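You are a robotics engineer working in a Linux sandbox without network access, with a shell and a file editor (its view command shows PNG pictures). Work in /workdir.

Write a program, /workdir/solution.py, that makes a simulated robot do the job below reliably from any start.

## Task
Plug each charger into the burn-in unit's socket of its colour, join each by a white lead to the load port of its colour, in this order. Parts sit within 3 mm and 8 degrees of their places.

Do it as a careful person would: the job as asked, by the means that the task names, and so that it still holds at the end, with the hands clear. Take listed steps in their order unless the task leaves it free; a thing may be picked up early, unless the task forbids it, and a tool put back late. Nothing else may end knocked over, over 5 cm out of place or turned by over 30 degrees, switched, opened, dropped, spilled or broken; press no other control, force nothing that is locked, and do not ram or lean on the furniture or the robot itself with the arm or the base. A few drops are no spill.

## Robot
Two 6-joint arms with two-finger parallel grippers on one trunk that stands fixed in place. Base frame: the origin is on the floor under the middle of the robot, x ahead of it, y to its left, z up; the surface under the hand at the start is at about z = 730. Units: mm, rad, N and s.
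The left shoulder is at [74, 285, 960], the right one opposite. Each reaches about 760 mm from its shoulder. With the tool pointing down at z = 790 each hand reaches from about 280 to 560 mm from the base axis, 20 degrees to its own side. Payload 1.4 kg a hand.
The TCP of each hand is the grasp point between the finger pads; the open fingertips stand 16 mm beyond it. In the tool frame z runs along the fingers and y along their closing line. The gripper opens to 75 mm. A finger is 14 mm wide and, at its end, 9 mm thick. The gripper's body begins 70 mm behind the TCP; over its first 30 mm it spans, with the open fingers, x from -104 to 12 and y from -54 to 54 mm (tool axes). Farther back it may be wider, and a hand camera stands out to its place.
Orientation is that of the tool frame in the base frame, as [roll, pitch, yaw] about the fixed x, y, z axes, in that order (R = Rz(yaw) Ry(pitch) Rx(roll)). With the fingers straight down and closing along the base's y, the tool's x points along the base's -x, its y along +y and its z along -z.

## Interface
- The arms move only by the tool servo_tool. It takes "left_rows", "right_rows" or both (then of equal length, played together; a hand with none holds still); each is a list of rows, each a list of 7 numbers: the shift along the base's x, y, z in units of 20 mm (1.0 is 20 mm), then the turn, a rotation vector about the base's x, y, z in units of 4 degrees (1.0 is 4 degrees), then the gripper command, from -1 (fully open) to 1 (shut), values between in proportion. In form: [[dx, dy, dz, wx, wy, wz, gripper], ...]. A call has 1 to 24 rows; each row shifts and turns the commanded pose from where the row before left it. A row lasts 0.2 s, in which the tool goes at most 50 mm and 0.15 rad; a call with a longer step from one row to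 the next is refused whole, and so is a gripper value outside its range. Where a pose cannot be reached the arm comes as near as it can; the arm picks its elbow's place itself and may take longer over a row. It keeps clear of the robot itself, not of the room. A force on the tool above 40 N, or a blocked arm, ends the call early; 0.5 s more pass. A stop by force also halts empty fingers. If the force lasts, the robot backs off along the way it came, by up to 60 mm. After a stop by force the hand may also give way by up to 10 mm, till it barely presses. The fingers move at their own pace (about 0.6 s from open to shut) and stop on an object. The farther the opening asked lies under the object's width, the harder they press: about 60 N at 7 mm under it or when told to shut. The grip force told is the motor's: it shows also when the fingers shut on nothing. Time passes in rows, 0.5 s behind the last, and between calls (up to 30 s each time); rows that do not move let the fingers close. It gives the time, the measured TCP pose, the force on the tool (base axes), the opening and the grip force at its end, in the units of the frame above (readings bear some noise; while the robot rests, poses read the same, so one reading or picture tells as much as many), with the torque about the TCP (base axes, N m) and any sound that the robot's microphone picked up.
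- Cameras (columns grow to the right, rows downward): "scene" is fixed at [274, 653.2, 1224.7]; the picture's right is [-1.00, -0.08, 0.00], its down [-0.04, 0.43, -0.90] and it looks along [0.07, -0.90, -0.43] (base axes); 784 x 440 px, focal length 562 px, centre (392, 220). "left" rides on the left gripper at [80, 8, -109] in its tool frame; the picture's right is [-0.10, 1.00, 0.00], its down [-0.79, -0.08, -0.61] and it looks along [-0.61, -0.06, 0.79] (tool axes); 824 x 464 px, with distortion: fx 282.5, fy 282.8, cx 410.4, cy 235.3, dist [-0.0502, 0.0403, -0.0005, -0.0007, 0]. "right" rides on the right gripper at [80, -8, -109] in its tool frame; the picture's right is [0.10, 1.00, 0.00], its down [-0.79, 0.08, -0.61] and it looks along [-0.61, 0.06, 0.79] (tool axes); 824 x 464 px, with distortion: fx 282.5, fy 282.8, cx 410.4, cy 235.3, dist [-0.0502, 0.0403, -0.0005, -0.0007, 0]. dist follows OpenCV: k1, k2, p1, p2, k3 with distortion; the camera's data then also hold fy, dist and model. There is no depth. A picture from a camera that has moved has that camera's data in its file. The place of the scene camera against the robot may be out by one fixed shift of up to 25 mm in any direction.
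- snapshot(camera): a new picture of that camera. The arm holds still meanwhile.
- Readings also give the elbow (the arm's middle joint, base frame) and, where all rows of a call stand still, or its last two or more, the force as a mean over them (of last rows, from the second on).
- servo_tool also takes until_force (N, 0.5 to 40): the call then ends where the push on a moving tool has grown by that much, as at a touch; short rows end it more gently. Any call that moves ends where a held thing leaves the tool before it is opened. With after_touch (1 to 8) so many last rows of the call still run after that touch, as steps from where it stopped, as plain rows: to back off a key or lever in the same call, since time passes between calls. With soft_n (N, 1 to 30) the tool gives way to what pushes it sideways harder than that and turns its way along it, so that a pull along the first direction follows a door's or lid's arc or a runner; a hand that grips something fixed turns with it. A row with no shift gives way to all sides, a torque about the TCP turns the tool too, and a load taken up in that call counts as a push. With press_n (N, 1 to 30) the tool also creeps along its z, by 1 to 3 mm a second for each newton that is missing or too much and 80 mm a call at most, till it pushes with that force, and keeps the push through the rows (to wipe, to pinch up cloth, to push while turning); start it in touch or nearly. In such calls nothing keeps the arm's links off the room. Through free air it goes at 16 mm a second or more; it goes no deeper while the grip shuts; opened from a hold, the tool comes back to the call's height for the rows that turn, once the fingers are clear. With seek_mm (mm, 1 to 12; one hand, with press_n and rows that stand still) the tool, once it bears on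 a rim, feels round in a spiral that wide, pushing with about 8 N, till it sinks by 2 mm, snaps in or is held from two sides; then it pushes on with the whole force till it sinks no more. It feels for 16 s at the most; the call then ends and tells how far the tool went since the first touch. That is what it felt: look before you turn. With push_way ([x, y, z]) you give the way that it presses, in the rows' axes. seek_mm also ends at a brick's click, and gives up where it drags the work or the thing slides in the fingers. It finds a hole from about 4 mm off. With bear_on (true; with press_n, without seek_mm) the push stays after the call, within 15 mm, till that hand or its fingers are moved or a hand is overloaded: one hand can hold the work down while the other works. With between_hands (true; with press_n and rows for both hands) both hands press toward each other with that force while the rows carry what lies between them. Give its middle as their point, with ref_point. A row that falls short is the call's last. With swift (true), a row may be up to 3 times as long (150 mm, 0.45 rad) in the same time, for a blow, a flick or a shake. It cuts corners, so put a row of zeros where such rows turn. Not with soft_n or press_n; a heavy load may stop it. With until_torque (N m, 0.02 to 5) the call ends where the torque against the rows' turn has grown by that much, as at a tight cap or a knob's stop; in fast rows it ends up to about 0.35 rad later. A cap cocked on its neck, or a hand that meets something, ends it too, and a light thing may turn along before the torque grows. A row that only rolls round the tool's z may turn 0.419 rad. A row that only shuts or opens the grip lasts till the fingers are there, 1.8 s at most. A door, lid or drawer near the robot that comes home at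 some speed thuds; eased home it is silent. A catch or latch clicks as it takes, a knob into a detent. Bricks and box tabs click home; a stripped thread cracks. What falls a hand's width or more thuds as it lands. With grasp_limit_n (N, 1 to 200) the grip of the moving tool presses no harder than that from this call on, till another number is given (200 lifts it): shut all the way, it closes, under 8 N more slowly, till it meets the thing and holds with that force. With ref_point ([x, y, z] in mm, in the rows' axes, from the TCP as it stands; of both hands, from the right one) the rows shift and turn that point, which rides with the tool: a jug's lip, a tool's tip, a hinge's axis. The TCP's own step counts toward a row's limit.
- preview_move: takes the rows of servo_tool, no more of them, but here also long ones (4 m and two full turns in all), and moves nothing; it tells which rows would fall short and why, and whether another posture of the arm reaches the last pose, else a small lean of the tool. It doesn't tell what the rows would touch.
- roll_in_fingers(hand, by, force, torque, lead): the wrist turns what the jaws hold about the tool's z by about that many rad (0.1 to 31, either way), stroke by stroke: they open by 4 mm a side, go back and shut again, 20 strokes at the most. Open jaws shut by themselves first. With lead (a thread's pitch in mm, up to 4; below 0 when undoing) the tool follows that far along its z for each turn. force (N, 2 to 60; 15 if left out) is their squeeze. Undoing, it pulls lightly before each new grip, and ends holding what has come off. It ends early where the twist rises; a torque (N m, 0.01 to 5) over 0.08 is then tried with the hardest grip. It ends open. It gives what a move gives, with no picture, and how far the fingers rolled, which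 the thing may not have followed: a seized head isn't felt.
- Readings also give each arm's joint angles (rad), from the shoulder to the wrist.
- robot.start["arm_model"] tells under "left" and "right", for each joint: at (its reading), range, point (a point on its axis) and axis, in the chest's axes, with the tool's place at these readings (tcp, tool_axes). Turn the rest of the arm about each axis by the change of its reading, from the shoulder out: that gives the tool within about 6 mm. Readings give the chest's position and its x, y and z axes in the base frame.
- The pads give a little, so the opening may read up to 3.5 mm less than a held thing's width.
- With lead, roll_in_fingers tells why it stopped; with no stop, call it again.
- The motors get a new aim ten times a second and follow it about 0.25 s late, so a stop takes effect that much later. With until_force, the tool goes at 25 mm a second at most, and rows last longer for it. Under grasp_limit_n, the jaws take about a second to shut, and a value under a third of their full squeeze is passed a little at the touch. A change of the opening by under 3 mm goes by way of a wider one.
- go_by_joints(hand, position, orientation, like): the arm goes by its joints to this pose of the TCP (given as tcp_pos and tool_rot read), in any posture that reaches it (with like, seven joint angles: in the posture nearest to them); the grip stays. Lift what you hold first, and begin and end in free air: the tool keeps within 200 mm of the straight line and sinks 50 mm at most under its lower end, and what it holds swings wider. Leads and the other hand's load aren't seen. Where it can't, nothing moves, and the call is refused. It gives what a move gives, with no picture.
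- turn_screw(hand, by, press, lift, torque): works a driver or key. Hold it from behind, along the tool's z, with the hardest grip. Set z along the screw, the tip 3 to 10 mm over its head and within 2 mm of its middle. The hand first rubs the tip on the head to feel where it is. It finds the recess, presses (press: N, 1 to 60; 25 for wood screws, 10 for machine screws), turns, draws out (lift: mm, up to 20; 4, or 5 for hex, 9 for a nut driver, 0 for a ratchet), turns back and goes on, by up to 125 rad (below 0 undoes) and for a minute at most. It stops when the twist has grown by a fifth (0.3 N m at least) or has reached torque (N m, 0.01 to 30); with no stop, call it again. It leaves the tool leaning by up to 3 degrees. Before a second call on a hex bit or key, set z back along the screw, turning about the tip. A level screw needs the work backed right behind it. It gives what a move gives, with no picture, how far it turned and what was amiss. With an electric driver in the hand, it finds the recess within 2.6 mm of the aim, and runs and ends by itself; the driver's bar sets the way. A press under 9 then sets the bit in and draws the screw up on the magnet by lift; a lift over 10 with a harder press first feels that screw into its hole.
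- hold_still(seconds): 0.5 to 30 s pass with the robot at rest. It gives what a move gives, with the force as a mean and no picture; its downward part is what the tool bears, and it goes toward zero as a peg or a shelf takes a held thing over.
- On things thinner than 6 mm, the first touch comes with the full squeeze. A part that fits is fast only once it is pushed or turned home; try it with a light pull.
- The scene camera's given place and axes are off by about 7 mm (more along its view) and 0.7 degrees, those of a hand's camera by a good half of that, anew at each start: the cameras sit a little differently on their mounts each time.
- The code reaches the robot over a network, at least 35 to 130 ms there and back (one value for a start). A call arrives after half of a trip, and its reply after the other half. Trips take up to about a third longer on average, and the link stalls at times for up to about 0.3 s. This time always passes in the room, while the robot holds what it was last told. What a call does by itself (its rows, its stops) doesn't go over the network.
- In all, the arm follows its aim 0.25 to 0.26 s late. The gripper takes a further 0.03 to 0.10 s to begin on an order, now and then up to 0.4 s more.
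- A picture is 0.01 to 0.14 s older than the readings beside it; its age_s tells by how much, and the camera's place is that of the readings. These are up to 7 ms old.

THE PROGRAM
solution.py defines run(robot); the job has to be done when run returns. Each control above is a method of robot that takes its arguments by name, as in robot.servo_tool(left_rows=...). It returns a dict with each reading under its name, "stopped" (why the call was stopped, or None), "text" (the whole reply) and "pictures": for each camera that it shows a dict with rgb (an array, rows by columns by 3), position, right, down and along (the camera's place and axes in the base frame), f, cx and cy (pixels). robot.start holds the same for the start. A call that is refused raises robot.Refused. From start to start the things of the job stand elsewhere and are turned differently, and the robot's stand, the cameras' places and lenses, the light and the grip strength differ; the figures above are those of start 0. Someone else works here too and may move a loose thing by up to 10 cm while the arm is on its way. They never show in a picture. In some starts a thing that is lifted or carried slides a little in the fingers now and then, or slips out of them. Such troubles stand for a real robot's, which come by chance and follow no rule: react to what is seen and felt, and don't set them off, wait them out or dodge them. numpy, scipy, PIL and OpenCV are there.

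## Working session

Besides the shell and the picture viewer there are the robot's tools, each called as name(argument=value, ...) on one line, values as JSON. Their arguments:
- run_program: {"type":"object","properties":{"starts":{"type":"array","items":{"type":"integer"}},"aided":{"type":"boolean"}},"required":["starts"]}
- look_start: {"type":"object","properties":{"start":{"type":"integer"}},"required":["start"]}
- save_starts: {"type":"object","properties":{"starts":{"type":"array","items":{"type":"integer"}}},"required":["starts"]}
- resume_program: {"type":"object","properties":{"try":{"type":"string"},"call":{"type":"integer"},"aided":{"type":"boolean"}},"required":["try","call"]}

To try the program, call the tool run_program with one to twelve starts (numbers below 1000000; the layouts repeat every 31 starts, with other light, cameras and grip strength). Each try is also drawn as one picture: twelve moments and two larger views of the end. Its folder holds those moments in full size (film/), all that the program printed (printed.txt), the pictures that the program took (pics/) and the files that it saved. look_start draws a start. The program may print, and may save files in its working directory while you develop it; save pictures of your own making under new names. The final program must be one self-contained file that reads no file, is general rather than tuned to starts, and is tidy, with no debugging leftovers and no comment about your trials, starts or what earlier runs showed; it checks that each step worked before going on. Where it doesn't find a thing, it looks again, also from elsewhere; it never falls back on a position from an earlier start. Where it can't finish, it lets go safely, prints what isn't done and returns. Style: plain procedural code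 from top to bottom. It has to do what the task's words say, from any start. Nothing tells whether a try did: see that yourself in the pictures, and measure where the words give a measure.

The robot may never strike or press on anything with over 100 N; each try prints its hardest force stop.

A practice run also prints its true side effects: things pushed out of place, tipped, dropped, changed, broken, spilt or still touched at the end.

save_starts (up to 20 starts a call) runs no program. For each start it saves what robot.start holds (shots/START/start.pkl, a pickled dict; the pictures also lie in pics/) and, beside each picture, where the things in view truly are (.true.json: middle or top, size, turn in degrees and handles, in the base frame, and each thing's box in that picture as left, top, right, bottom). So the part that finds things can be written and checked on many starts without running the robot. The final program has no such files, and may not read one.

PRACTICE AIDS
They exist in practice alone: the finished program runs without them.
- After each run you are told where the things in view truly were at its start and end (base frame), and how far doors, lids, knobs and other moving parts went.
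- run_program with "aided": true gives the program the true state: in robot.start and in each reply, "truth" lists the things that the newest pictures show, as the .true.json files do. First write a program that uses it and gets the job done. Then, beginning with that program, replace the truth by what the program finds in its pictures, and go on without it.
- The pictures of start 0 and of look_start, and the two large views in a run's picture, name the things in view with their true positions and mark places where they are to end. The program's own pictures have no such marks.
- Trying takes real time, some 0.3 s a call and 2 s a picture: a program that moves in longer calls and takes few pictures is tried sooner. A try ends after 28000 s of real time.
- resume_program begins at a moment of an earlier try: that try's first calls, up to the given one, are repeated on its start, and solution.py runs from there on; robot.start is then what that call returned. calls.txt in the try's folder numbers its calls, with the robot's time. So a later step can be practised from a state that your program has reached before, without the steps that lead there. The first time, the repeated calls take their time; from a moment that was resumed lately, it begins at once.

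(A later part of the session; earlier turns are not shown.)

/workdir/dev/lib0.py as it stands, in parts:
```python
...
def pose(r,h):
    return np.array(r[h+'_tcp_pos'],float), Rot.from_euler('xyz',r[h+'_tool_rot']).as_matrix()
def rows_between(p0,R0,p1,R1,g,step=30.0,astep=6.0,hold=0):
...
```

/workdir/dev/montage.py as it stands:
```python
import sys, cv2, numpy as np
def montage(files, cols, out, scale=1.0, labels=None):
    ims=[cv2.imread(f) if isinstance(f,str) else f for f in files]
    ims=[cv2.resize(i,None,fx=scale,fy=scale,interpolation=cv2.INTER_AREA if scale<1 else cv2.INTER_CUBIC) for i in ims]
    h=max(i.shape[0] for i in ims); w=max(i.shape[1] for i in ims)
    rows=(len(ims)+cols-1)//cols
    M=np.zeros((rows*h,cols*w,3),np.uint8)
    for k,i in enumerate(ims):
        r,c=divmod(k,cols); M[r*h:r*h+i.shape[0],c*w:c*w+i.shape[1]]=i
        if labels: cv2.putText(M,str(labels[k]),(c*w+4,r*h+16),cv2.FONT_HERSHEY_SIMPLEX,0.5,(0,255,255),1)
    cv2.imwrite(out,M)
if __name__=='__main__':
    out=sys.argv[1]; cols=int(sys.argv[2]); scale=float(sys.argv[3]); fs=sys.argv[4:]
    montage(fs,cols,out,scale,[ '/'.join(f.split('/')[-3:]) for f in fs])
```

View /workdir/dev/a.png

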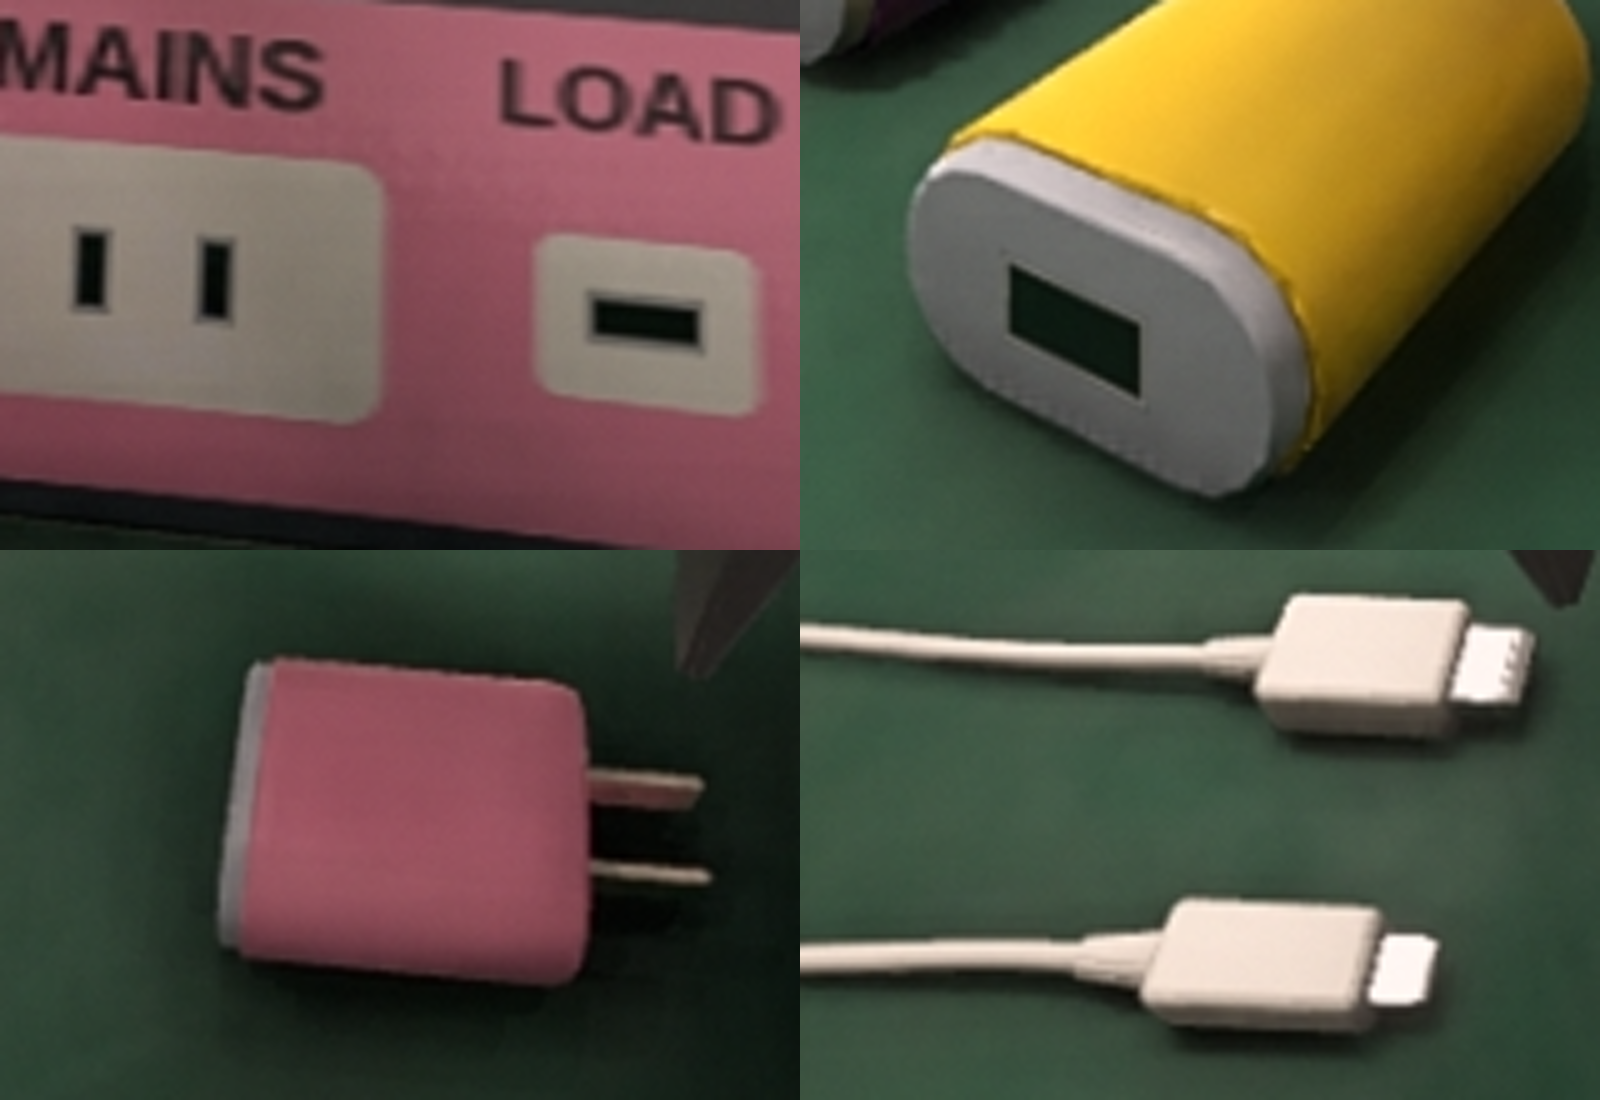

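View /workdir/dev/m.png

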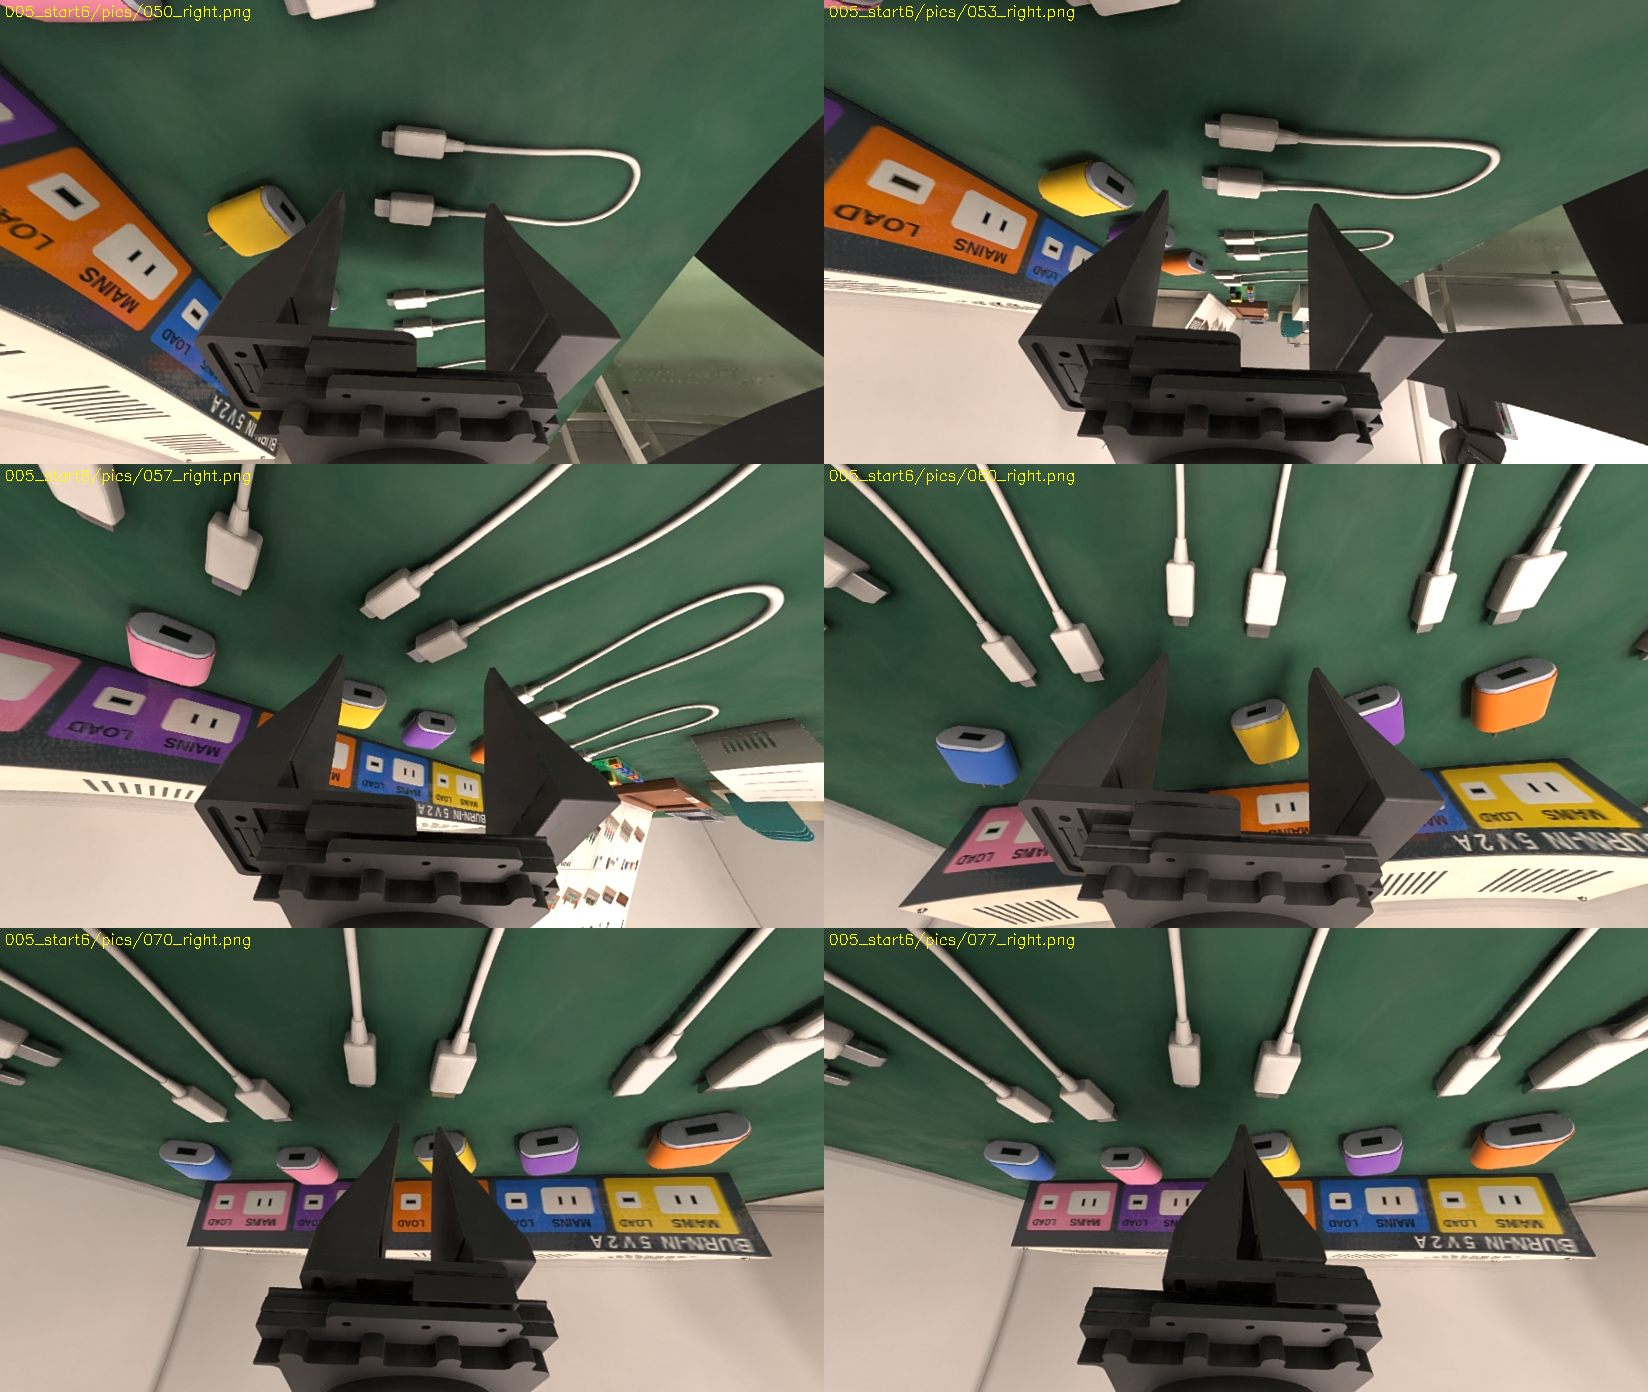

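```bash
cd /workdir; cat > dev/v0.py <<'E'
import numpy as np, cv2, pickle, json
from scipy.spatial.transform import Rotation as Rot
np.set_printoptions(precision=2, suppress=True, linewidth=200)
def load(f):
    d=json.load(open(f[:-4]+'.json')); d['rgb']=cv2.imread(f)[:,:,::-1].copy()
    for k in ('position','right','down','along'): d[k]=np.array(d[k],float)
    return d
def K(p): return np.array([[p['f'],0,p['cx']],[0,p.get('fy',p['f']),p['cy']],[0,0,1.]]), np.array(p.get('dist',[0]*5),float)
def proj(p,Xc):
    x=Xc[...,0]/Xc[...,2]; y=Xc[...,1]/Xc[...,2]
    k1,k2,p1,p2,k3=p.get('dist',[0]*5)
    r2=x*x+y*y; g=1+r2*(k1+r2*(k2+r2*k3))
    xd=x*g+2*p1*x*y+p2*(r2+2*x*x); yd=y*g+p1*(r2+2*y*y)+2*p2*x*y
    return np.stack([p['f']*xd+p['cx'],p.get('fy',p['f'])*yd+p['cy']],-1)
def camR(p): return Rot.from_matrix(np.stack([p['right'],p['down'],p['along']],1)).as_matrix()
E
python3 - <<'E'
import sys; sys.path.insert(0,'dev')
from v0 import *
from scipy.optimize import least_squares
import pickle
for s in (0,1,6,7):
    d=pickle.load(open(f'shots/{s}/start.pkl','rb'))
    for h in ('left','right'):
        p=d['pictures'][h]; R=Rot.from_euler('xyz',d[h+'_tool_rot']).as_matrix()
        print(s,h,R.T@(p['position']-d[h+'_tcp_pos']),R.T@p['along'],R.T@p['right'],p['f'],p['cx'],p['cy'],p['dist'])
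p=load('runs/005_start6/pics/030_right.png')
# manual: port centres (pink,purple,orange,blue), slot pairs, corners
pts={'load':[(160.5,115),(367,134),(554,151),(733,165)],'mains':[(258,125),(456,142),(634,158)]}
uv=np.array(pts['load']+pts['mains']+[(85,50),(94,202),(700,123),(700,245)],float)
def model(a):
    off,hz,H,end,y1,y2=a; P=92
    X=[(0,(k-2)*P-off,hz) for k in range(4)]+[(0,(k-2)*P,hz) for k in range(3)]+[(0,-end,0),(0,-end,H),(0,y1,0),(0,y2,H)]
    return np.array(X)
R0=camR(p); t0=p['position']-[586,-141,730]
def res(x):
    R=Rot.from_rotvec(x[:3]).as_matrix()@R0
    return (proj(p,(model(x[6:])-x[3:6])@R)-uv).ravel()
o=least_squares(res,np.r_[0,0,0,t0,42,25,70,250,40,40]); print(o.x,np.degrees(o.x[:3]),t0,o.fun)
R=Rot.from_rotvec(o.x[:3]).as_matrix()@R0
s=6
Y,Z=np.meshgrid(np.arange(-20,-270,-1/s),np.arange(80,-5,-1/s))
u=proj(p,(np.stack([0*Y,Y,Z],-1)-o.x[3:6])@R).astype('f4')
im=cv2.remap(p['rgb'],u[...,0],u[...,1],cv2.INTER_CUBIC)[:,:,::-1].copy()
for y in range(-20,-270,-10): cv2.line(im,((-20-y)*s,0),((-20-y)*s,10),(0,0,255)); cv2.putText(im,str(y),((-20-y)*s-15,22),0,0.4,(0,0,255))
for z in range(0,80,10): cv2.line(im,(0,(80-z)*s),(10,(80-z)*s),(0,255,255)); cv2.putText(im,str(z),(12,(80-z)*s+4),0,0.4,(0,255,255))
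cv2.imwrite('dev/a.png',im)
E
```

```text
0 left [  80.8     7.8  -109.88] [-0.61 -0.06  0.79] [-0.1  1.   0. ] 282.5 410.4 235.3 [-0.05  0.04 -0.   -0.    0.  ]
0 right [  80.24   -8.08 -109.29] [-0.61  0.06  0.79] [0.1 1.  0. ] 282.5 410.4 235.3 [-0.05  0.04 -0.   -0.    0.  ]
1 left [  79.61    8.07 -109.72] [-0.61 -0.06  0.79] [-0.1  1.   0. ] 282.5 410.4 235.3 [-0.05  0.04 -0.   -0.    0.  ]
1 right [  80.03   -7.34 -109.12] [-0.61  0.06  0.79] [ 0.1  1.  -0. ] 282.5 410.4 235.3 [-0.05  0.04 -0.   -0.    0.  ]
6 left [  79.73    8.13 -109.7 ] [-0.61 -0.06  0.79] [-0.1  1.   0. ] 282.5 410.4 235.3 [-0.05  0.04 -0.   -0.    0.  ]
6 right [  80.23   -7.79 -109.26] [-0.61  0.06  0.79] [0.1 1.  0. ] 282.5 410.4 235.3 [-0.05  0.04 -0.   -0.    0.  ]
7 left [  80.69    7.3  -110.07] [-0.61 -0.06  0.79] [-0.1  1.   0. ] 282.5 410.4 235.3 [-0.05  0.04 -0.   -0.    0.  ]
7 right [  80.37   -8.07 -108.95] [-0.61  0.06  0.79] [ 0.1  1.  -0. ] 282.5 410.4 235.3 [-0.05  0.04 -0.   -0.    0.  ]
[   0.01   -0.04    0.02 -135.6  -119.41   57.44   41.97   21.02   62.1   252.4    30.28   41.2 ] [ 0.71 -2.02  1.01] [-167.3 -101.5   63. ] [-0.19 -0.7   0.3  -0.58  1.1   0.57 -1.08  1.2  -0.01 -1.09 -0.38 -0.38  0.47  1.19 -0.36  1.94  0.03 -0.4   0.14 -2.37 -0.03  0.47]
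```

View /workdir/dev/a.png

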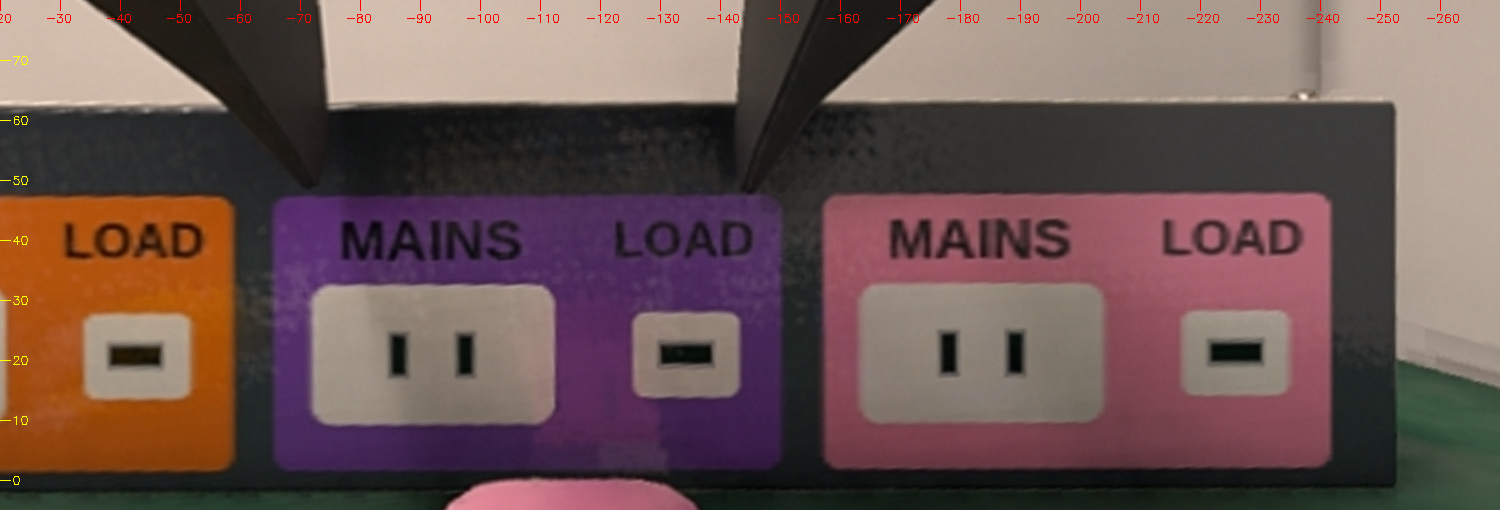

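```bash
cd /workdir; cat >> dev/v0.py <<'E'
from scipy.ndimage import map_coordinates
def rect_pts(cy,cz,w,h,r,step):
    """points on the straight parts of a rounded rectangle in the face; returns X, outward normal"""
    X=[];N=[]
    for sg in (1,-1):
        n=max(1,int(round((w-2*r)/step[0]))) if np.isscalar(step[0]) and step[2]==0 else step[0]
        for t in (np.arange(n)+.5)/n-.5: X.append((0,cy+t*(w-2*r),cz+sg*h/2)); N.append((0,0,sg))
        n=step[1]
        for t in (np.arange(n)+.5)/n-.5: X.append((0,cy+sg*w/2,cz+t*(h-2*r))); N.append((0,sg,0))
    return np.array(X,float),np.array(N,float)
def edges(img,uv,nrm,reach):
    s=np.arange(-reach-1,reach+1.01,0.25)
    P=uv[:,None]+s[None,:,None]*nrm[:,None]
    prof=map_coordinates(img,[P[...,1],P[...,0]],order=3,mode='nearest',prefilter=False)
    g=prof[:,:-4]-prof[:,4:]; s=s[2:-2]
    k=np.clip(g.argmax(1),1,len(s)-2); i=np.arange(len(k))
    a,b,c=g[i,k-1],g[i,k],g[i,k+1]
    d=np.clip(0.5*(a-c)/np.minimum(a-2*b+c,-1e-6),-1,1)
    return s[k]+0.25*d,b
E
cat > dev/fitunit.py <<'E'
import sys; sys.path.insert(0,'dev')
from v0 import *
import glob
from scipy.optimize import least_squares
names='off hz H endL endR mw mh lw lh sep sw sh pw ph pany panz panw panh'.split()
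a0=np.array([42,22,64,210,252.4,40.5,23,18,14,11.2,3,7.2,9,4,-15.5,25.5,85,45.5])
P=92
def model(a):
    off,hz,H,eL,eR,mw,mh,lw,lh,sep,sw,sh,pw,ph,py,pz,panw,panh=a
    X=[];N=[];F=[]
    def add(r,f,sg=1): X.append(r[0]); N.append(r[1]*sg); F.extend([f]*len(r[0]))
    for k in range(5):
        y=(k-2)*P
        add(rect_pts(y,hz,mw,mh,4,(8,4,1)),0); add(rect_pts(y-off,hz,lw,lh,3,(4,3,1)),0)
        for s in (1,-1): add(rect_pts(y+s*sep/2,hz,sw,sh,1,(1,2,1)),0,-1)
        add(rect_pts(y-off,hz,pw,ph,1.2,(3,1,1)),0,-1)
        add(rect_pts(y+py,pz,panw,panh,4,(12,6,1)),1)
    t=(np.arange(60)+.5)/60
    add((np.c_[0*t,-eR+t*(eL+eR),H+0*t],np.tile([0,0,-1.],(60,1))),0)
    t=(np.arange(6)+.5)/6
    add((np.c_[0*t,-eR+0*t,35+t*25],np.tile([0,1.,0],(6,1))),0)
    add((np.c_[0*t,eL+0*t,35+t*25],np.tile([0,-1.,0],(6,1))),0)
    t=(np.arange(60)+.5)/60
    add((np.c_[0*t,-eR+t*(eL+eR),0*t],np.tile([0,0,-1.],(60,1))),2)
    return np.vstack(X),np.vstack(N),np.array(F)
def measure(p,R,t,a,reach):
    X,N,F=model(a)
    Xc=(X-t)@R; uv=proj(p,Xc); T=np.cross(N,[1,0,0])
    tg=proj(p,(X+0.1*T-t)@R)-uv; n=np.c_[tg[:,1],-tg[:,0]]; n/=np.linalg.norm(n,axis=1)[:,None]
    n*=np.sign(((proj(p,(X+0.1*N-t)@R)-uv)*n).sum(1))[:,None]
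    ok=(Xc[:,2]>20)&(uv[:,0]>5)&(uv[:,0]<819)&(uv[:,1]>5)&(uv[:,1]<459)
    d=np.zeros(len(X)); g=np.zeros(len(X))
    for f in range(3):
        m=F==f; d[m],g[m]=edges(p['feat'][f],uv[m],n[m],reach)
    ok&=g>np.where(F==2,1.5,4)
    return np.where(ok)[0],(uv+d[:,None]*n)[ok],n[ok]
def feats(p):
    f=p['rgb'].astype('f4'); p['feat']=[f.min(2),f.max(2),f[...,1]-f[...,2]]
def fitpose(p,R,t,a,reaches):
    X=model(a)[0]
    for reach in reaches:
        i,uv,n=measure(p,R,t,a,reach)
        def res(x): return ((proj(p,(X[i]-t-x[3:])@(Rot.from_rotvec(x[:3]/200).as_matrix()@R))-uv)*n).sum(1)
        o=least_squares(res,np.zeros(6),loss='cauchy',f_scale=max(0.3,reach/6))
        R=Rot.from_rotvec(o.x[:3]/200).as_matrix()@R; t=t+o.x[3:]
    return R,t,np.sum(np.abs(o.fun)<0.5),len(i)
if __name__=='__main__':
    fs=sorted(glob.glob('runs/005_start6/pics/*right.png'))
    p=load(fs[9]); R=Rot.from_rotvec([.0124,-.0353,.0176]).as_matrix()@camR(p); t=np.array([-135.6,-119.41,58.4]); feats(p)
    R,t,n,m=fitpose(p,R,t,a0,[4,3,2,2]); print(t,n,m)
    D=R@camR(p).T; ref=(p['position'],t); V=[]
    for f in fs[2:13]+fs[17:19]:
        p=load(f); feats(p); best=None
        for sc in (0.8,0.85,0.9):
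          for dz in (-6,0,6):
           for dy in (-8,0,8):
            r=fitpose(p,D@camR(p),ref[1]+sc*D@(p['position']-ref[0])+[0,dy,dz],a0,[10,6,4,2])
            if best is None or r[2]>best[2]: best=r
        print(f[-13:],best[1],best[2:],Rot.from_matrix(best[0]@camR(p).T).as_rotvec(degrees=True),p['position'])
        if best[2]>0.6*best[3]: V.append([p,best[0],best[1],f])
    a=a0.copy()
    for it in range(3):
        M=[measure(p,R,t,a,1.5) for p,R,t,f in V]
        def res(x):
            X=model(x[:len(a)])[0]; out=[]
            for k,((p,R,t,f),(i,uv,n)) in enumerate(zip(V,M)):
                y=x[len(a)+6*k:][:6]
                out.append(((proj(p,(X[i]-t-y[3:])@(Rot.from_rotvec(y[:3]/200).as_matrix()@R))-uv)*n).sum(1))
            return np.concatenate(out)
        o=least_squares(res,np.r_[a,np.zeros(6*len(V))],loss='cauchy',f_scale=0.3,max_nfev=15)
        a=o.x[:len(a)]
        for k,v in enumerate(V):
            y=o.x[len(a)+6*k:][:6]; v[1]=Rot.from_rotvec(y[:3]/200).as_matrix()@v[1]; v[2]=v[2]+y[3:]
        print(dict(zip(names,np.round(a,2).tolist())),np.median(np.abs(o.fun)))
    pickle.dump([(f,R,t) for p,R,t,f in V],open('dev/unitviews.pkl','wb'))
    A=np.array([v[2] for v in V]); B=np.array([v[0]['position'] for v in V]); A-=A.mean(0); B-=B.mean(0)
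    print('scale',np.sqrt((B**2).sum()/(A**2).sum()))
E
time python3 dev/fitunit.py
```

```text
[-136.74 -119.41   55.47] 245 397
006_right.png [-218.96 -122.34  127.33] (np.int64(447), 554) [ 1.4  -2.95  0.82] [ 325.8 -246.7  876.3]
010_right.png [-140.08 -205.27   80.77] (np.int64(221), 308) [ 0.72 -3.33  0.66] [ 415.  -338.2  821.9]
013_right.png [-136.84 -122.23   79.67] (np.int64(299), 412) [ 1.09 -3.27  0.98] [ 419.  -245.   821.2]
016_right.png [-138.24  -36.05   79.41] (np.int64(328), 469) [ 1.32 -3.15  0.99] [ 418.  -148.6  821.6]
020_right.png [-139.29   49.02   78.44] (np.int64(282), 396) [ 1.45 -2.84  0.91] [417.3 -53.5 821.6]
023_right.png [-125.81  -97.64   75.83] (np.int64(309), 397) [ 1.35 -2.87  1.07] [ 429.9 -220.   818.1]
027_right.png [-140.78  -41.32   84.41] (np.int64(243), 320) [ 1.74 -2.95  1.41] [ 417.4 -156.8  825.5]
030_right.png [-136.74 -119.41   55.45] (np.int64(246), 398) [ 0.89 -3.29  1.06] [ 418.7 -242.5  793. ]
034_right.png [-155.75 -122.26  113.87] (np.int64(373), 482) [ 1.14 -2.74  0.85] [ 397.  -245.8  860.7]
037_right.png [-159.93 -127.77  108.46] (np.int64(362), 478) [ 1.26 -3.    0.69] [ 392.  -251.6  854.8]
041_right.png [-107.52 -201.47  122.04] (np.int64(280), 343) [ 1.16 -3.16 -0.04] [ 450.2 -335.8  869.5]
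060_right.png [-200.87  -22.84  125.86] (np.int64(221), 333) [ 1.81 -3.05  0.13] [ 347.1 -133.4  879. ]
064_right.png [-248.54  -15.21   78.91] (np.int64(288), 396) [ 1.76 -2.46  0.46] [ 292.1 -125.3  824. ]
{'off': 42.54, 'hz': 20.26, 'H': 62.42, 'endL': 208.99, 'endR': 253.47, 'mw': 41.16, 'mh': 23.43, 'lw': 18.23, 'lh': 14.34, 'sep': 11.2, 'sw': 2.45, 'sh': 6.75, 'pw': 8.59, 'ph': 3.23, 'pany': -16.04, 'panz': 23.93, 'panw': 85.08, 'panh': 45.96} 0.14308330273631528
{'off': 42.56, 'hz': 19.27, 'H': 61.44, 'endL': 208.73, 'endR': 253.53, 'mw': 41.17, 'mh': 23.44, 'lw': 18.21, 'lh': 14.35, 'sep': 11.2, 'sw': 2.42, 'sh': 6.73, 'pw': 8.59, 'ph': 3.23, 'pany': -16.04, 'panz': 22.93, 'panw': 85.08, 'panh': 45.98} 0.14161658063753046
{'off': 42.56, 'hz': 19.26, 'H': 61.42, 'endL': 207.79, 'endR': 253.54, 'mw': 41.17, 'mh': 23.44, 'lw': 18.21, 'lh': 14.35, 'sep': 11.2, 'sw': 2.42, 'sh': 6.73, 'pw': 8.59, 'ph': 3.23, 'pany': -16.04, 'panz': 22.92, 'panw': 85.07, 'panh': 45.97} 0.14167891042141403
scale 1.1277286469098142
real	1m36.509s
user	1m43.022s
sys	0m0.294s
```

```bash
cd /workdir; cat > dev/fitunit2.py <<'E'
import sys; sys.path.insert(0,'dev')
import fitunit
from fitunit import *
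fitunit.P=104
from scipy.sparse import lil_matrix
a0=np.array([48,25.5,73.3,250,286.6,46.5,26.5,20.6,16.2,12.7,2.7,7.6,9.7,3.65,-18.1,29.6,96.2,52])
run=sys.argv[1]
fs=sorted(glob.glob(f'runs/{run}/pics/*right.png'))
V=[]
if run=='005_start6':
    for f,R,t in pickle.load(open('dev/unitviews.pkl','rb')):
        p=load(f); feats(p); t=(t-[0,0,19.26])*104/92+[0,0,25.5]
        r=fitpose(p,R,t,a0,[2,1.5]); V.append([p,r[0],r[1],f])
else:
    p=load(fs[2]); feats(p); best=None
    o0=np.array([float(x) for x in sys.argv[2:5]])
    for ay in (-4,-2,0,2,4):
      for dy in (-30,-15,0,15,30):
       for az in (-4,0,4):
        r=fitpose(p,Rot.from_rotvec([0,ay,az],degrees=True).as_matrix()@camR(p),p['position']-o0+[0,dy,0],a0,[10,6,4,2])
        if best is None or r[2]>best[2]: best=r
    print(best[1:]); D=best[0]@camR(p).T; ref=(p['position'],best[1])
    for f in fs[2:13]+fs[17:19]:
        p=load(f); feats(p); best=None
        for dz in (-6,0,6):
            r=fitpose(p,D@camR(p),ref[1]+D@(p['position']-ref[0])+[0,0,dz],a0,[10,6,4,2])
            if best is None or r[2]>best[2]: best=r
        if best[2]>0.6*best[3]: V.append([p,best[0],best[1],f])
a=np.r_[a0,0,0,0,0]; na=len(a)
def lens(p,x): return dict(p,f=p['f']+x[0],fy=p['fy']+x[0],cx=p['cx']+x[1],cy=p['cy']+x[2],dist=np.array(p['dist'])+[x[3]/100,0,0,0,0])
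for it in range(2):
    M=[measure(lens(p,a[-4:]),R,t,a[:-4],1.5) for p,R,t,f in V]
    def res(x):
        X=model(x[:na-4])[0]; out=[]
        for k,((p,R,t,f),(i,uv,n)) in enumerate(zip(V,M)):
            y=x[na+6*k:][:6]
            out.append(((proj(lens(p,x[na-4:na]),(X[i]-t-y[3:])@(Rot.from_rotvec(y[:3]/200).as_matrix()@R))-uv)*n).sum(1))
        return np.concatenate(out)
    o=least_squares(res,np.r_[a,np.zeros(6*len(V))],loss='cauchy',f_scale=0.3,max_nfev=12)
    a=o.x[:na]
    for k,v in enumerate(V):
        y=o.x[na+6*k:][:6]; v[1]=Rot.from_rotvec(y[:3]/200).as_matrix()@v[1]; v[2]=v[2]+y[3:]
    print(dict(zip(names+['df','dcx','dcy','dk1'],np.round(a,2).tolist())),np.median(np.abs(o.fun)))
pickle.dump([(f,R,t) for p,R,t,f in V],open(f'dev/views_{run}.pkl','wb'))
A=np.array([v[2] for v in V]); B=np.array([v[0]['position'] for v in V]); Am,Bm=A.mean(0),B.mean(0); A-=Am; B-=Bm
print('scale',np.sqrt((B**2).sum()/(A**2).sum()))
Q,_=Rot.align_vectors(B,A); print('rot',Q.as_rotvec(degrees=True),'origin',Bm-Q.apply(Am)); print(Q.apply(A)-B)
for p,R,t,f in V: print(f[-13:],Rot.from_matrix(R@camR(p).T).as_rotvec(degrees=True))
E
(python3 dev/fitunit2.py 005_start6 > dev/o1.txt &  python3 dev/fitunit2.py 005_start1 540 -165 730 > dev/o2.txt; wait); cat dev/o1.txt dev/o2.txt
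```

```text
{'off': 48.1, 'hz': 23.31, 'H': 70.95, 'endL': 250.26, 'endR': 286.56, 'mw': 46.52, 'mh': 26.48, 'lw': 20.58, 'lh': 16.21, 'sep': 12.66, 'sw': 2.75, 'sh': 7.6, 'pw': 9.68, 'ph': 3.65, 'pany': -18.14, 'panz': 27.45, 'panw': 96.17, 'panh': 51.95, 'df': -0.69, 'dcx': -0.89, 'dcy': -1.0, 'dk1': -0.02} 0.14281788091505204
{'off': 48.11, 'hz': 21.96, 'H': 69.6, 'endL': 250.31, 'endR': 286.55, 'mw': 46.53, 'mh': 26.48, 'lw': 20.57, 'lh': 16.21, 'sep': 12.66, 'sw': 2.74, 'sh': 7.6, 'pw': 9.69, 'ph': 3.65, 'pany': -18.14, 'panz': 26.1, 'panw': 96.16, 'panh': 51.94, 'df': -0.58, 'dcx': -0.85, 'dcy': -1.01, 'dk1': -0.02} 0.1485605526934837
scale 0.998615272311052
rot [ 0.2   0.12 -0.52] origin [ 572.7  -108.39  732.37]
[[ 0.79  0.29  0.29]
 [-1.11 -2.17  1.19]
 [-0.53 -1.21  0.84]
 [ 0.11 -0.4   0.67]
 [ 0.64  0.38  0.43]
 [ 1.51  2.05 -0.14]
 [-3.4   2.01  1.29]
 [-0.75 -0.45  1.8 ]
 [ 0.21 -0.55 -0.83]
 [ 0.31 -0.81 -0.87]
 [ 1.53 -0.1  -1.7 ]
 [ 0.11  0.06 -3.37]
 [ 0.59  0.9   0.38]]
006_right.png [ 1.41 -1.98  0.84]
010_right.png [ 0.71 -2.19  0.64]
013_right.png [ 1.06 -2.14  0.93]
016_right.png [ 1.32 -1.92  0.99]
020_right.png [ 1.48 -1.44  0.97]
023_right.png [ 1.2  -1.62  0.93]
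027_right.png [ 1.82 -2.2   1.34]
030_right.png [ 0.87 -2.13  1.  ]
034_right.png [ 1.1  -1.96  0.81]
037_right.png [ 1.21 -2.18  0.63]
041_right.png [ 1.06 -2.37 -0.06]
060_right.png [ 1.8  -1.98  0.05]
064_right.png [ 1.8  -1.22  0.4 ]
(array([-241.7 , -127.58,  141.36]), np.int64(514), 554)
{'off': 48.05, 'hz': 23.19, 'H': 70.74, 'endL': 250.31, 'endR': 286.5, 'mw': 46.34, 'mh': 26.51, 'lw': 20.49, 'lh': 16.24, 'sep': 12.67, 'sw': 2.71, 'sh': 7.59, 'pw': 9.61, 'ph': 3.58, 'pany': -18.09, 'panz': 27.34, 'panw': 96.23, 'panh': 52.05, 'df': -0.23, 'dcx': -0.26, 'dcy': -1.25, 'dk1': 0.02} 0.1309147202220538
{'off': 48.05, 'hz': 21.91, 'H': 69.47, 'endL': 250.32, 'endR': 286.49, 'mw': 46.34, 'mh': 26.51, 'lw': 20.48, 'lh': 16.24, 'sep': 12.67, 'sw': 2.71, 'sh': 7.59, 'pw': 9.62, 'ph': 3.58, 'pany': -18.1, 'panz': 26.06, 'panw': 96.23, 'panh': 52.05, 'df': -0.13, 'dcx': -0.33, 'dcy': -1.17, 'dk1': 0.01} 0.1314066252099564
scale 1.0040681416436794
rot [ 0.27  0.67 -0.47] origin [ 519.94 -161.37  735.65]
[[ 0.48  0.    0.14]
 [-0.79 -0.72  0.23]
 [-0.35 -0.05  0.1 ]
 [ 0.96 -0.27  0.69]
 [ 1.65 -0.44 -0.12]
 [ 1.79  4.26  0.46]
 [-3.25  1.01 -0.54]
 [-0.23 -1.12  2.08]
 [-0.19 -1.43 -0.9 ]
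 [-1.95 -1.82 -1.5 ]
 [ 1.04  1.04 -0.52]
 [-1.13  0.03 -2.47]
 [ 1.97 -0.49  2.35]]
006_right.png [-2.04 -1.8   1.22]
010_right.png [-2.32 -1.51  0.48]
013_right.png [-2.22 -1.77  0.76]
016_right.png [-2.1 -2.1  0.8]
020_right.png [-2.03 -2.31  0.83]
023_right.png [-1.69 -2.47  1.08]
027_right.png [-1.95 -1.51  1.47]
030_right.png [-2.38 -1.83 -0.05]
034_right.png [-2.32 -1.78  0.8 ]
037_right.png [-2.03 -1.63  1.15]
041_right.png [-2.03 -2.09  1.64]
060_right.png [-1.14 -2.37  2.38]
064_right.png [-1.8  -1.94  1.15]
```

```bash
cd /workdir; python3 - <<'E'
import cv2,sys,numpy as np
sys.path.insert(0,'dev')
from montage import montage
def crop(f,x,y,w=130,h=90,s=6,g=0.6):
    a=cv2.imread(f)[y:y+h,x:x+w]
    a=(255*(a/255.)**g).astype('u1')
    return cv2.resize(a,None,fx=s,fy=s,interpolation=cv2.INTER_CUBIC)
d='runs/005_start6/pics/'
montage([crop(d+'060_right.png',310,175,200,120,4),crop(d+'050_right.png',310,175,200,120,4),crop(d+'070_right.png',310,175,200,120,4),crop('shots/2/pics/000_scene.png',40,150,240,170,3.3),crop('shots/0/pics/000_scene.png',340,80,150,125,4.4),crop('shots/18/pics/000_scene.png',20,150,270,190,3)],2,'dev/a.png')
E
```

```text
(no output)
```

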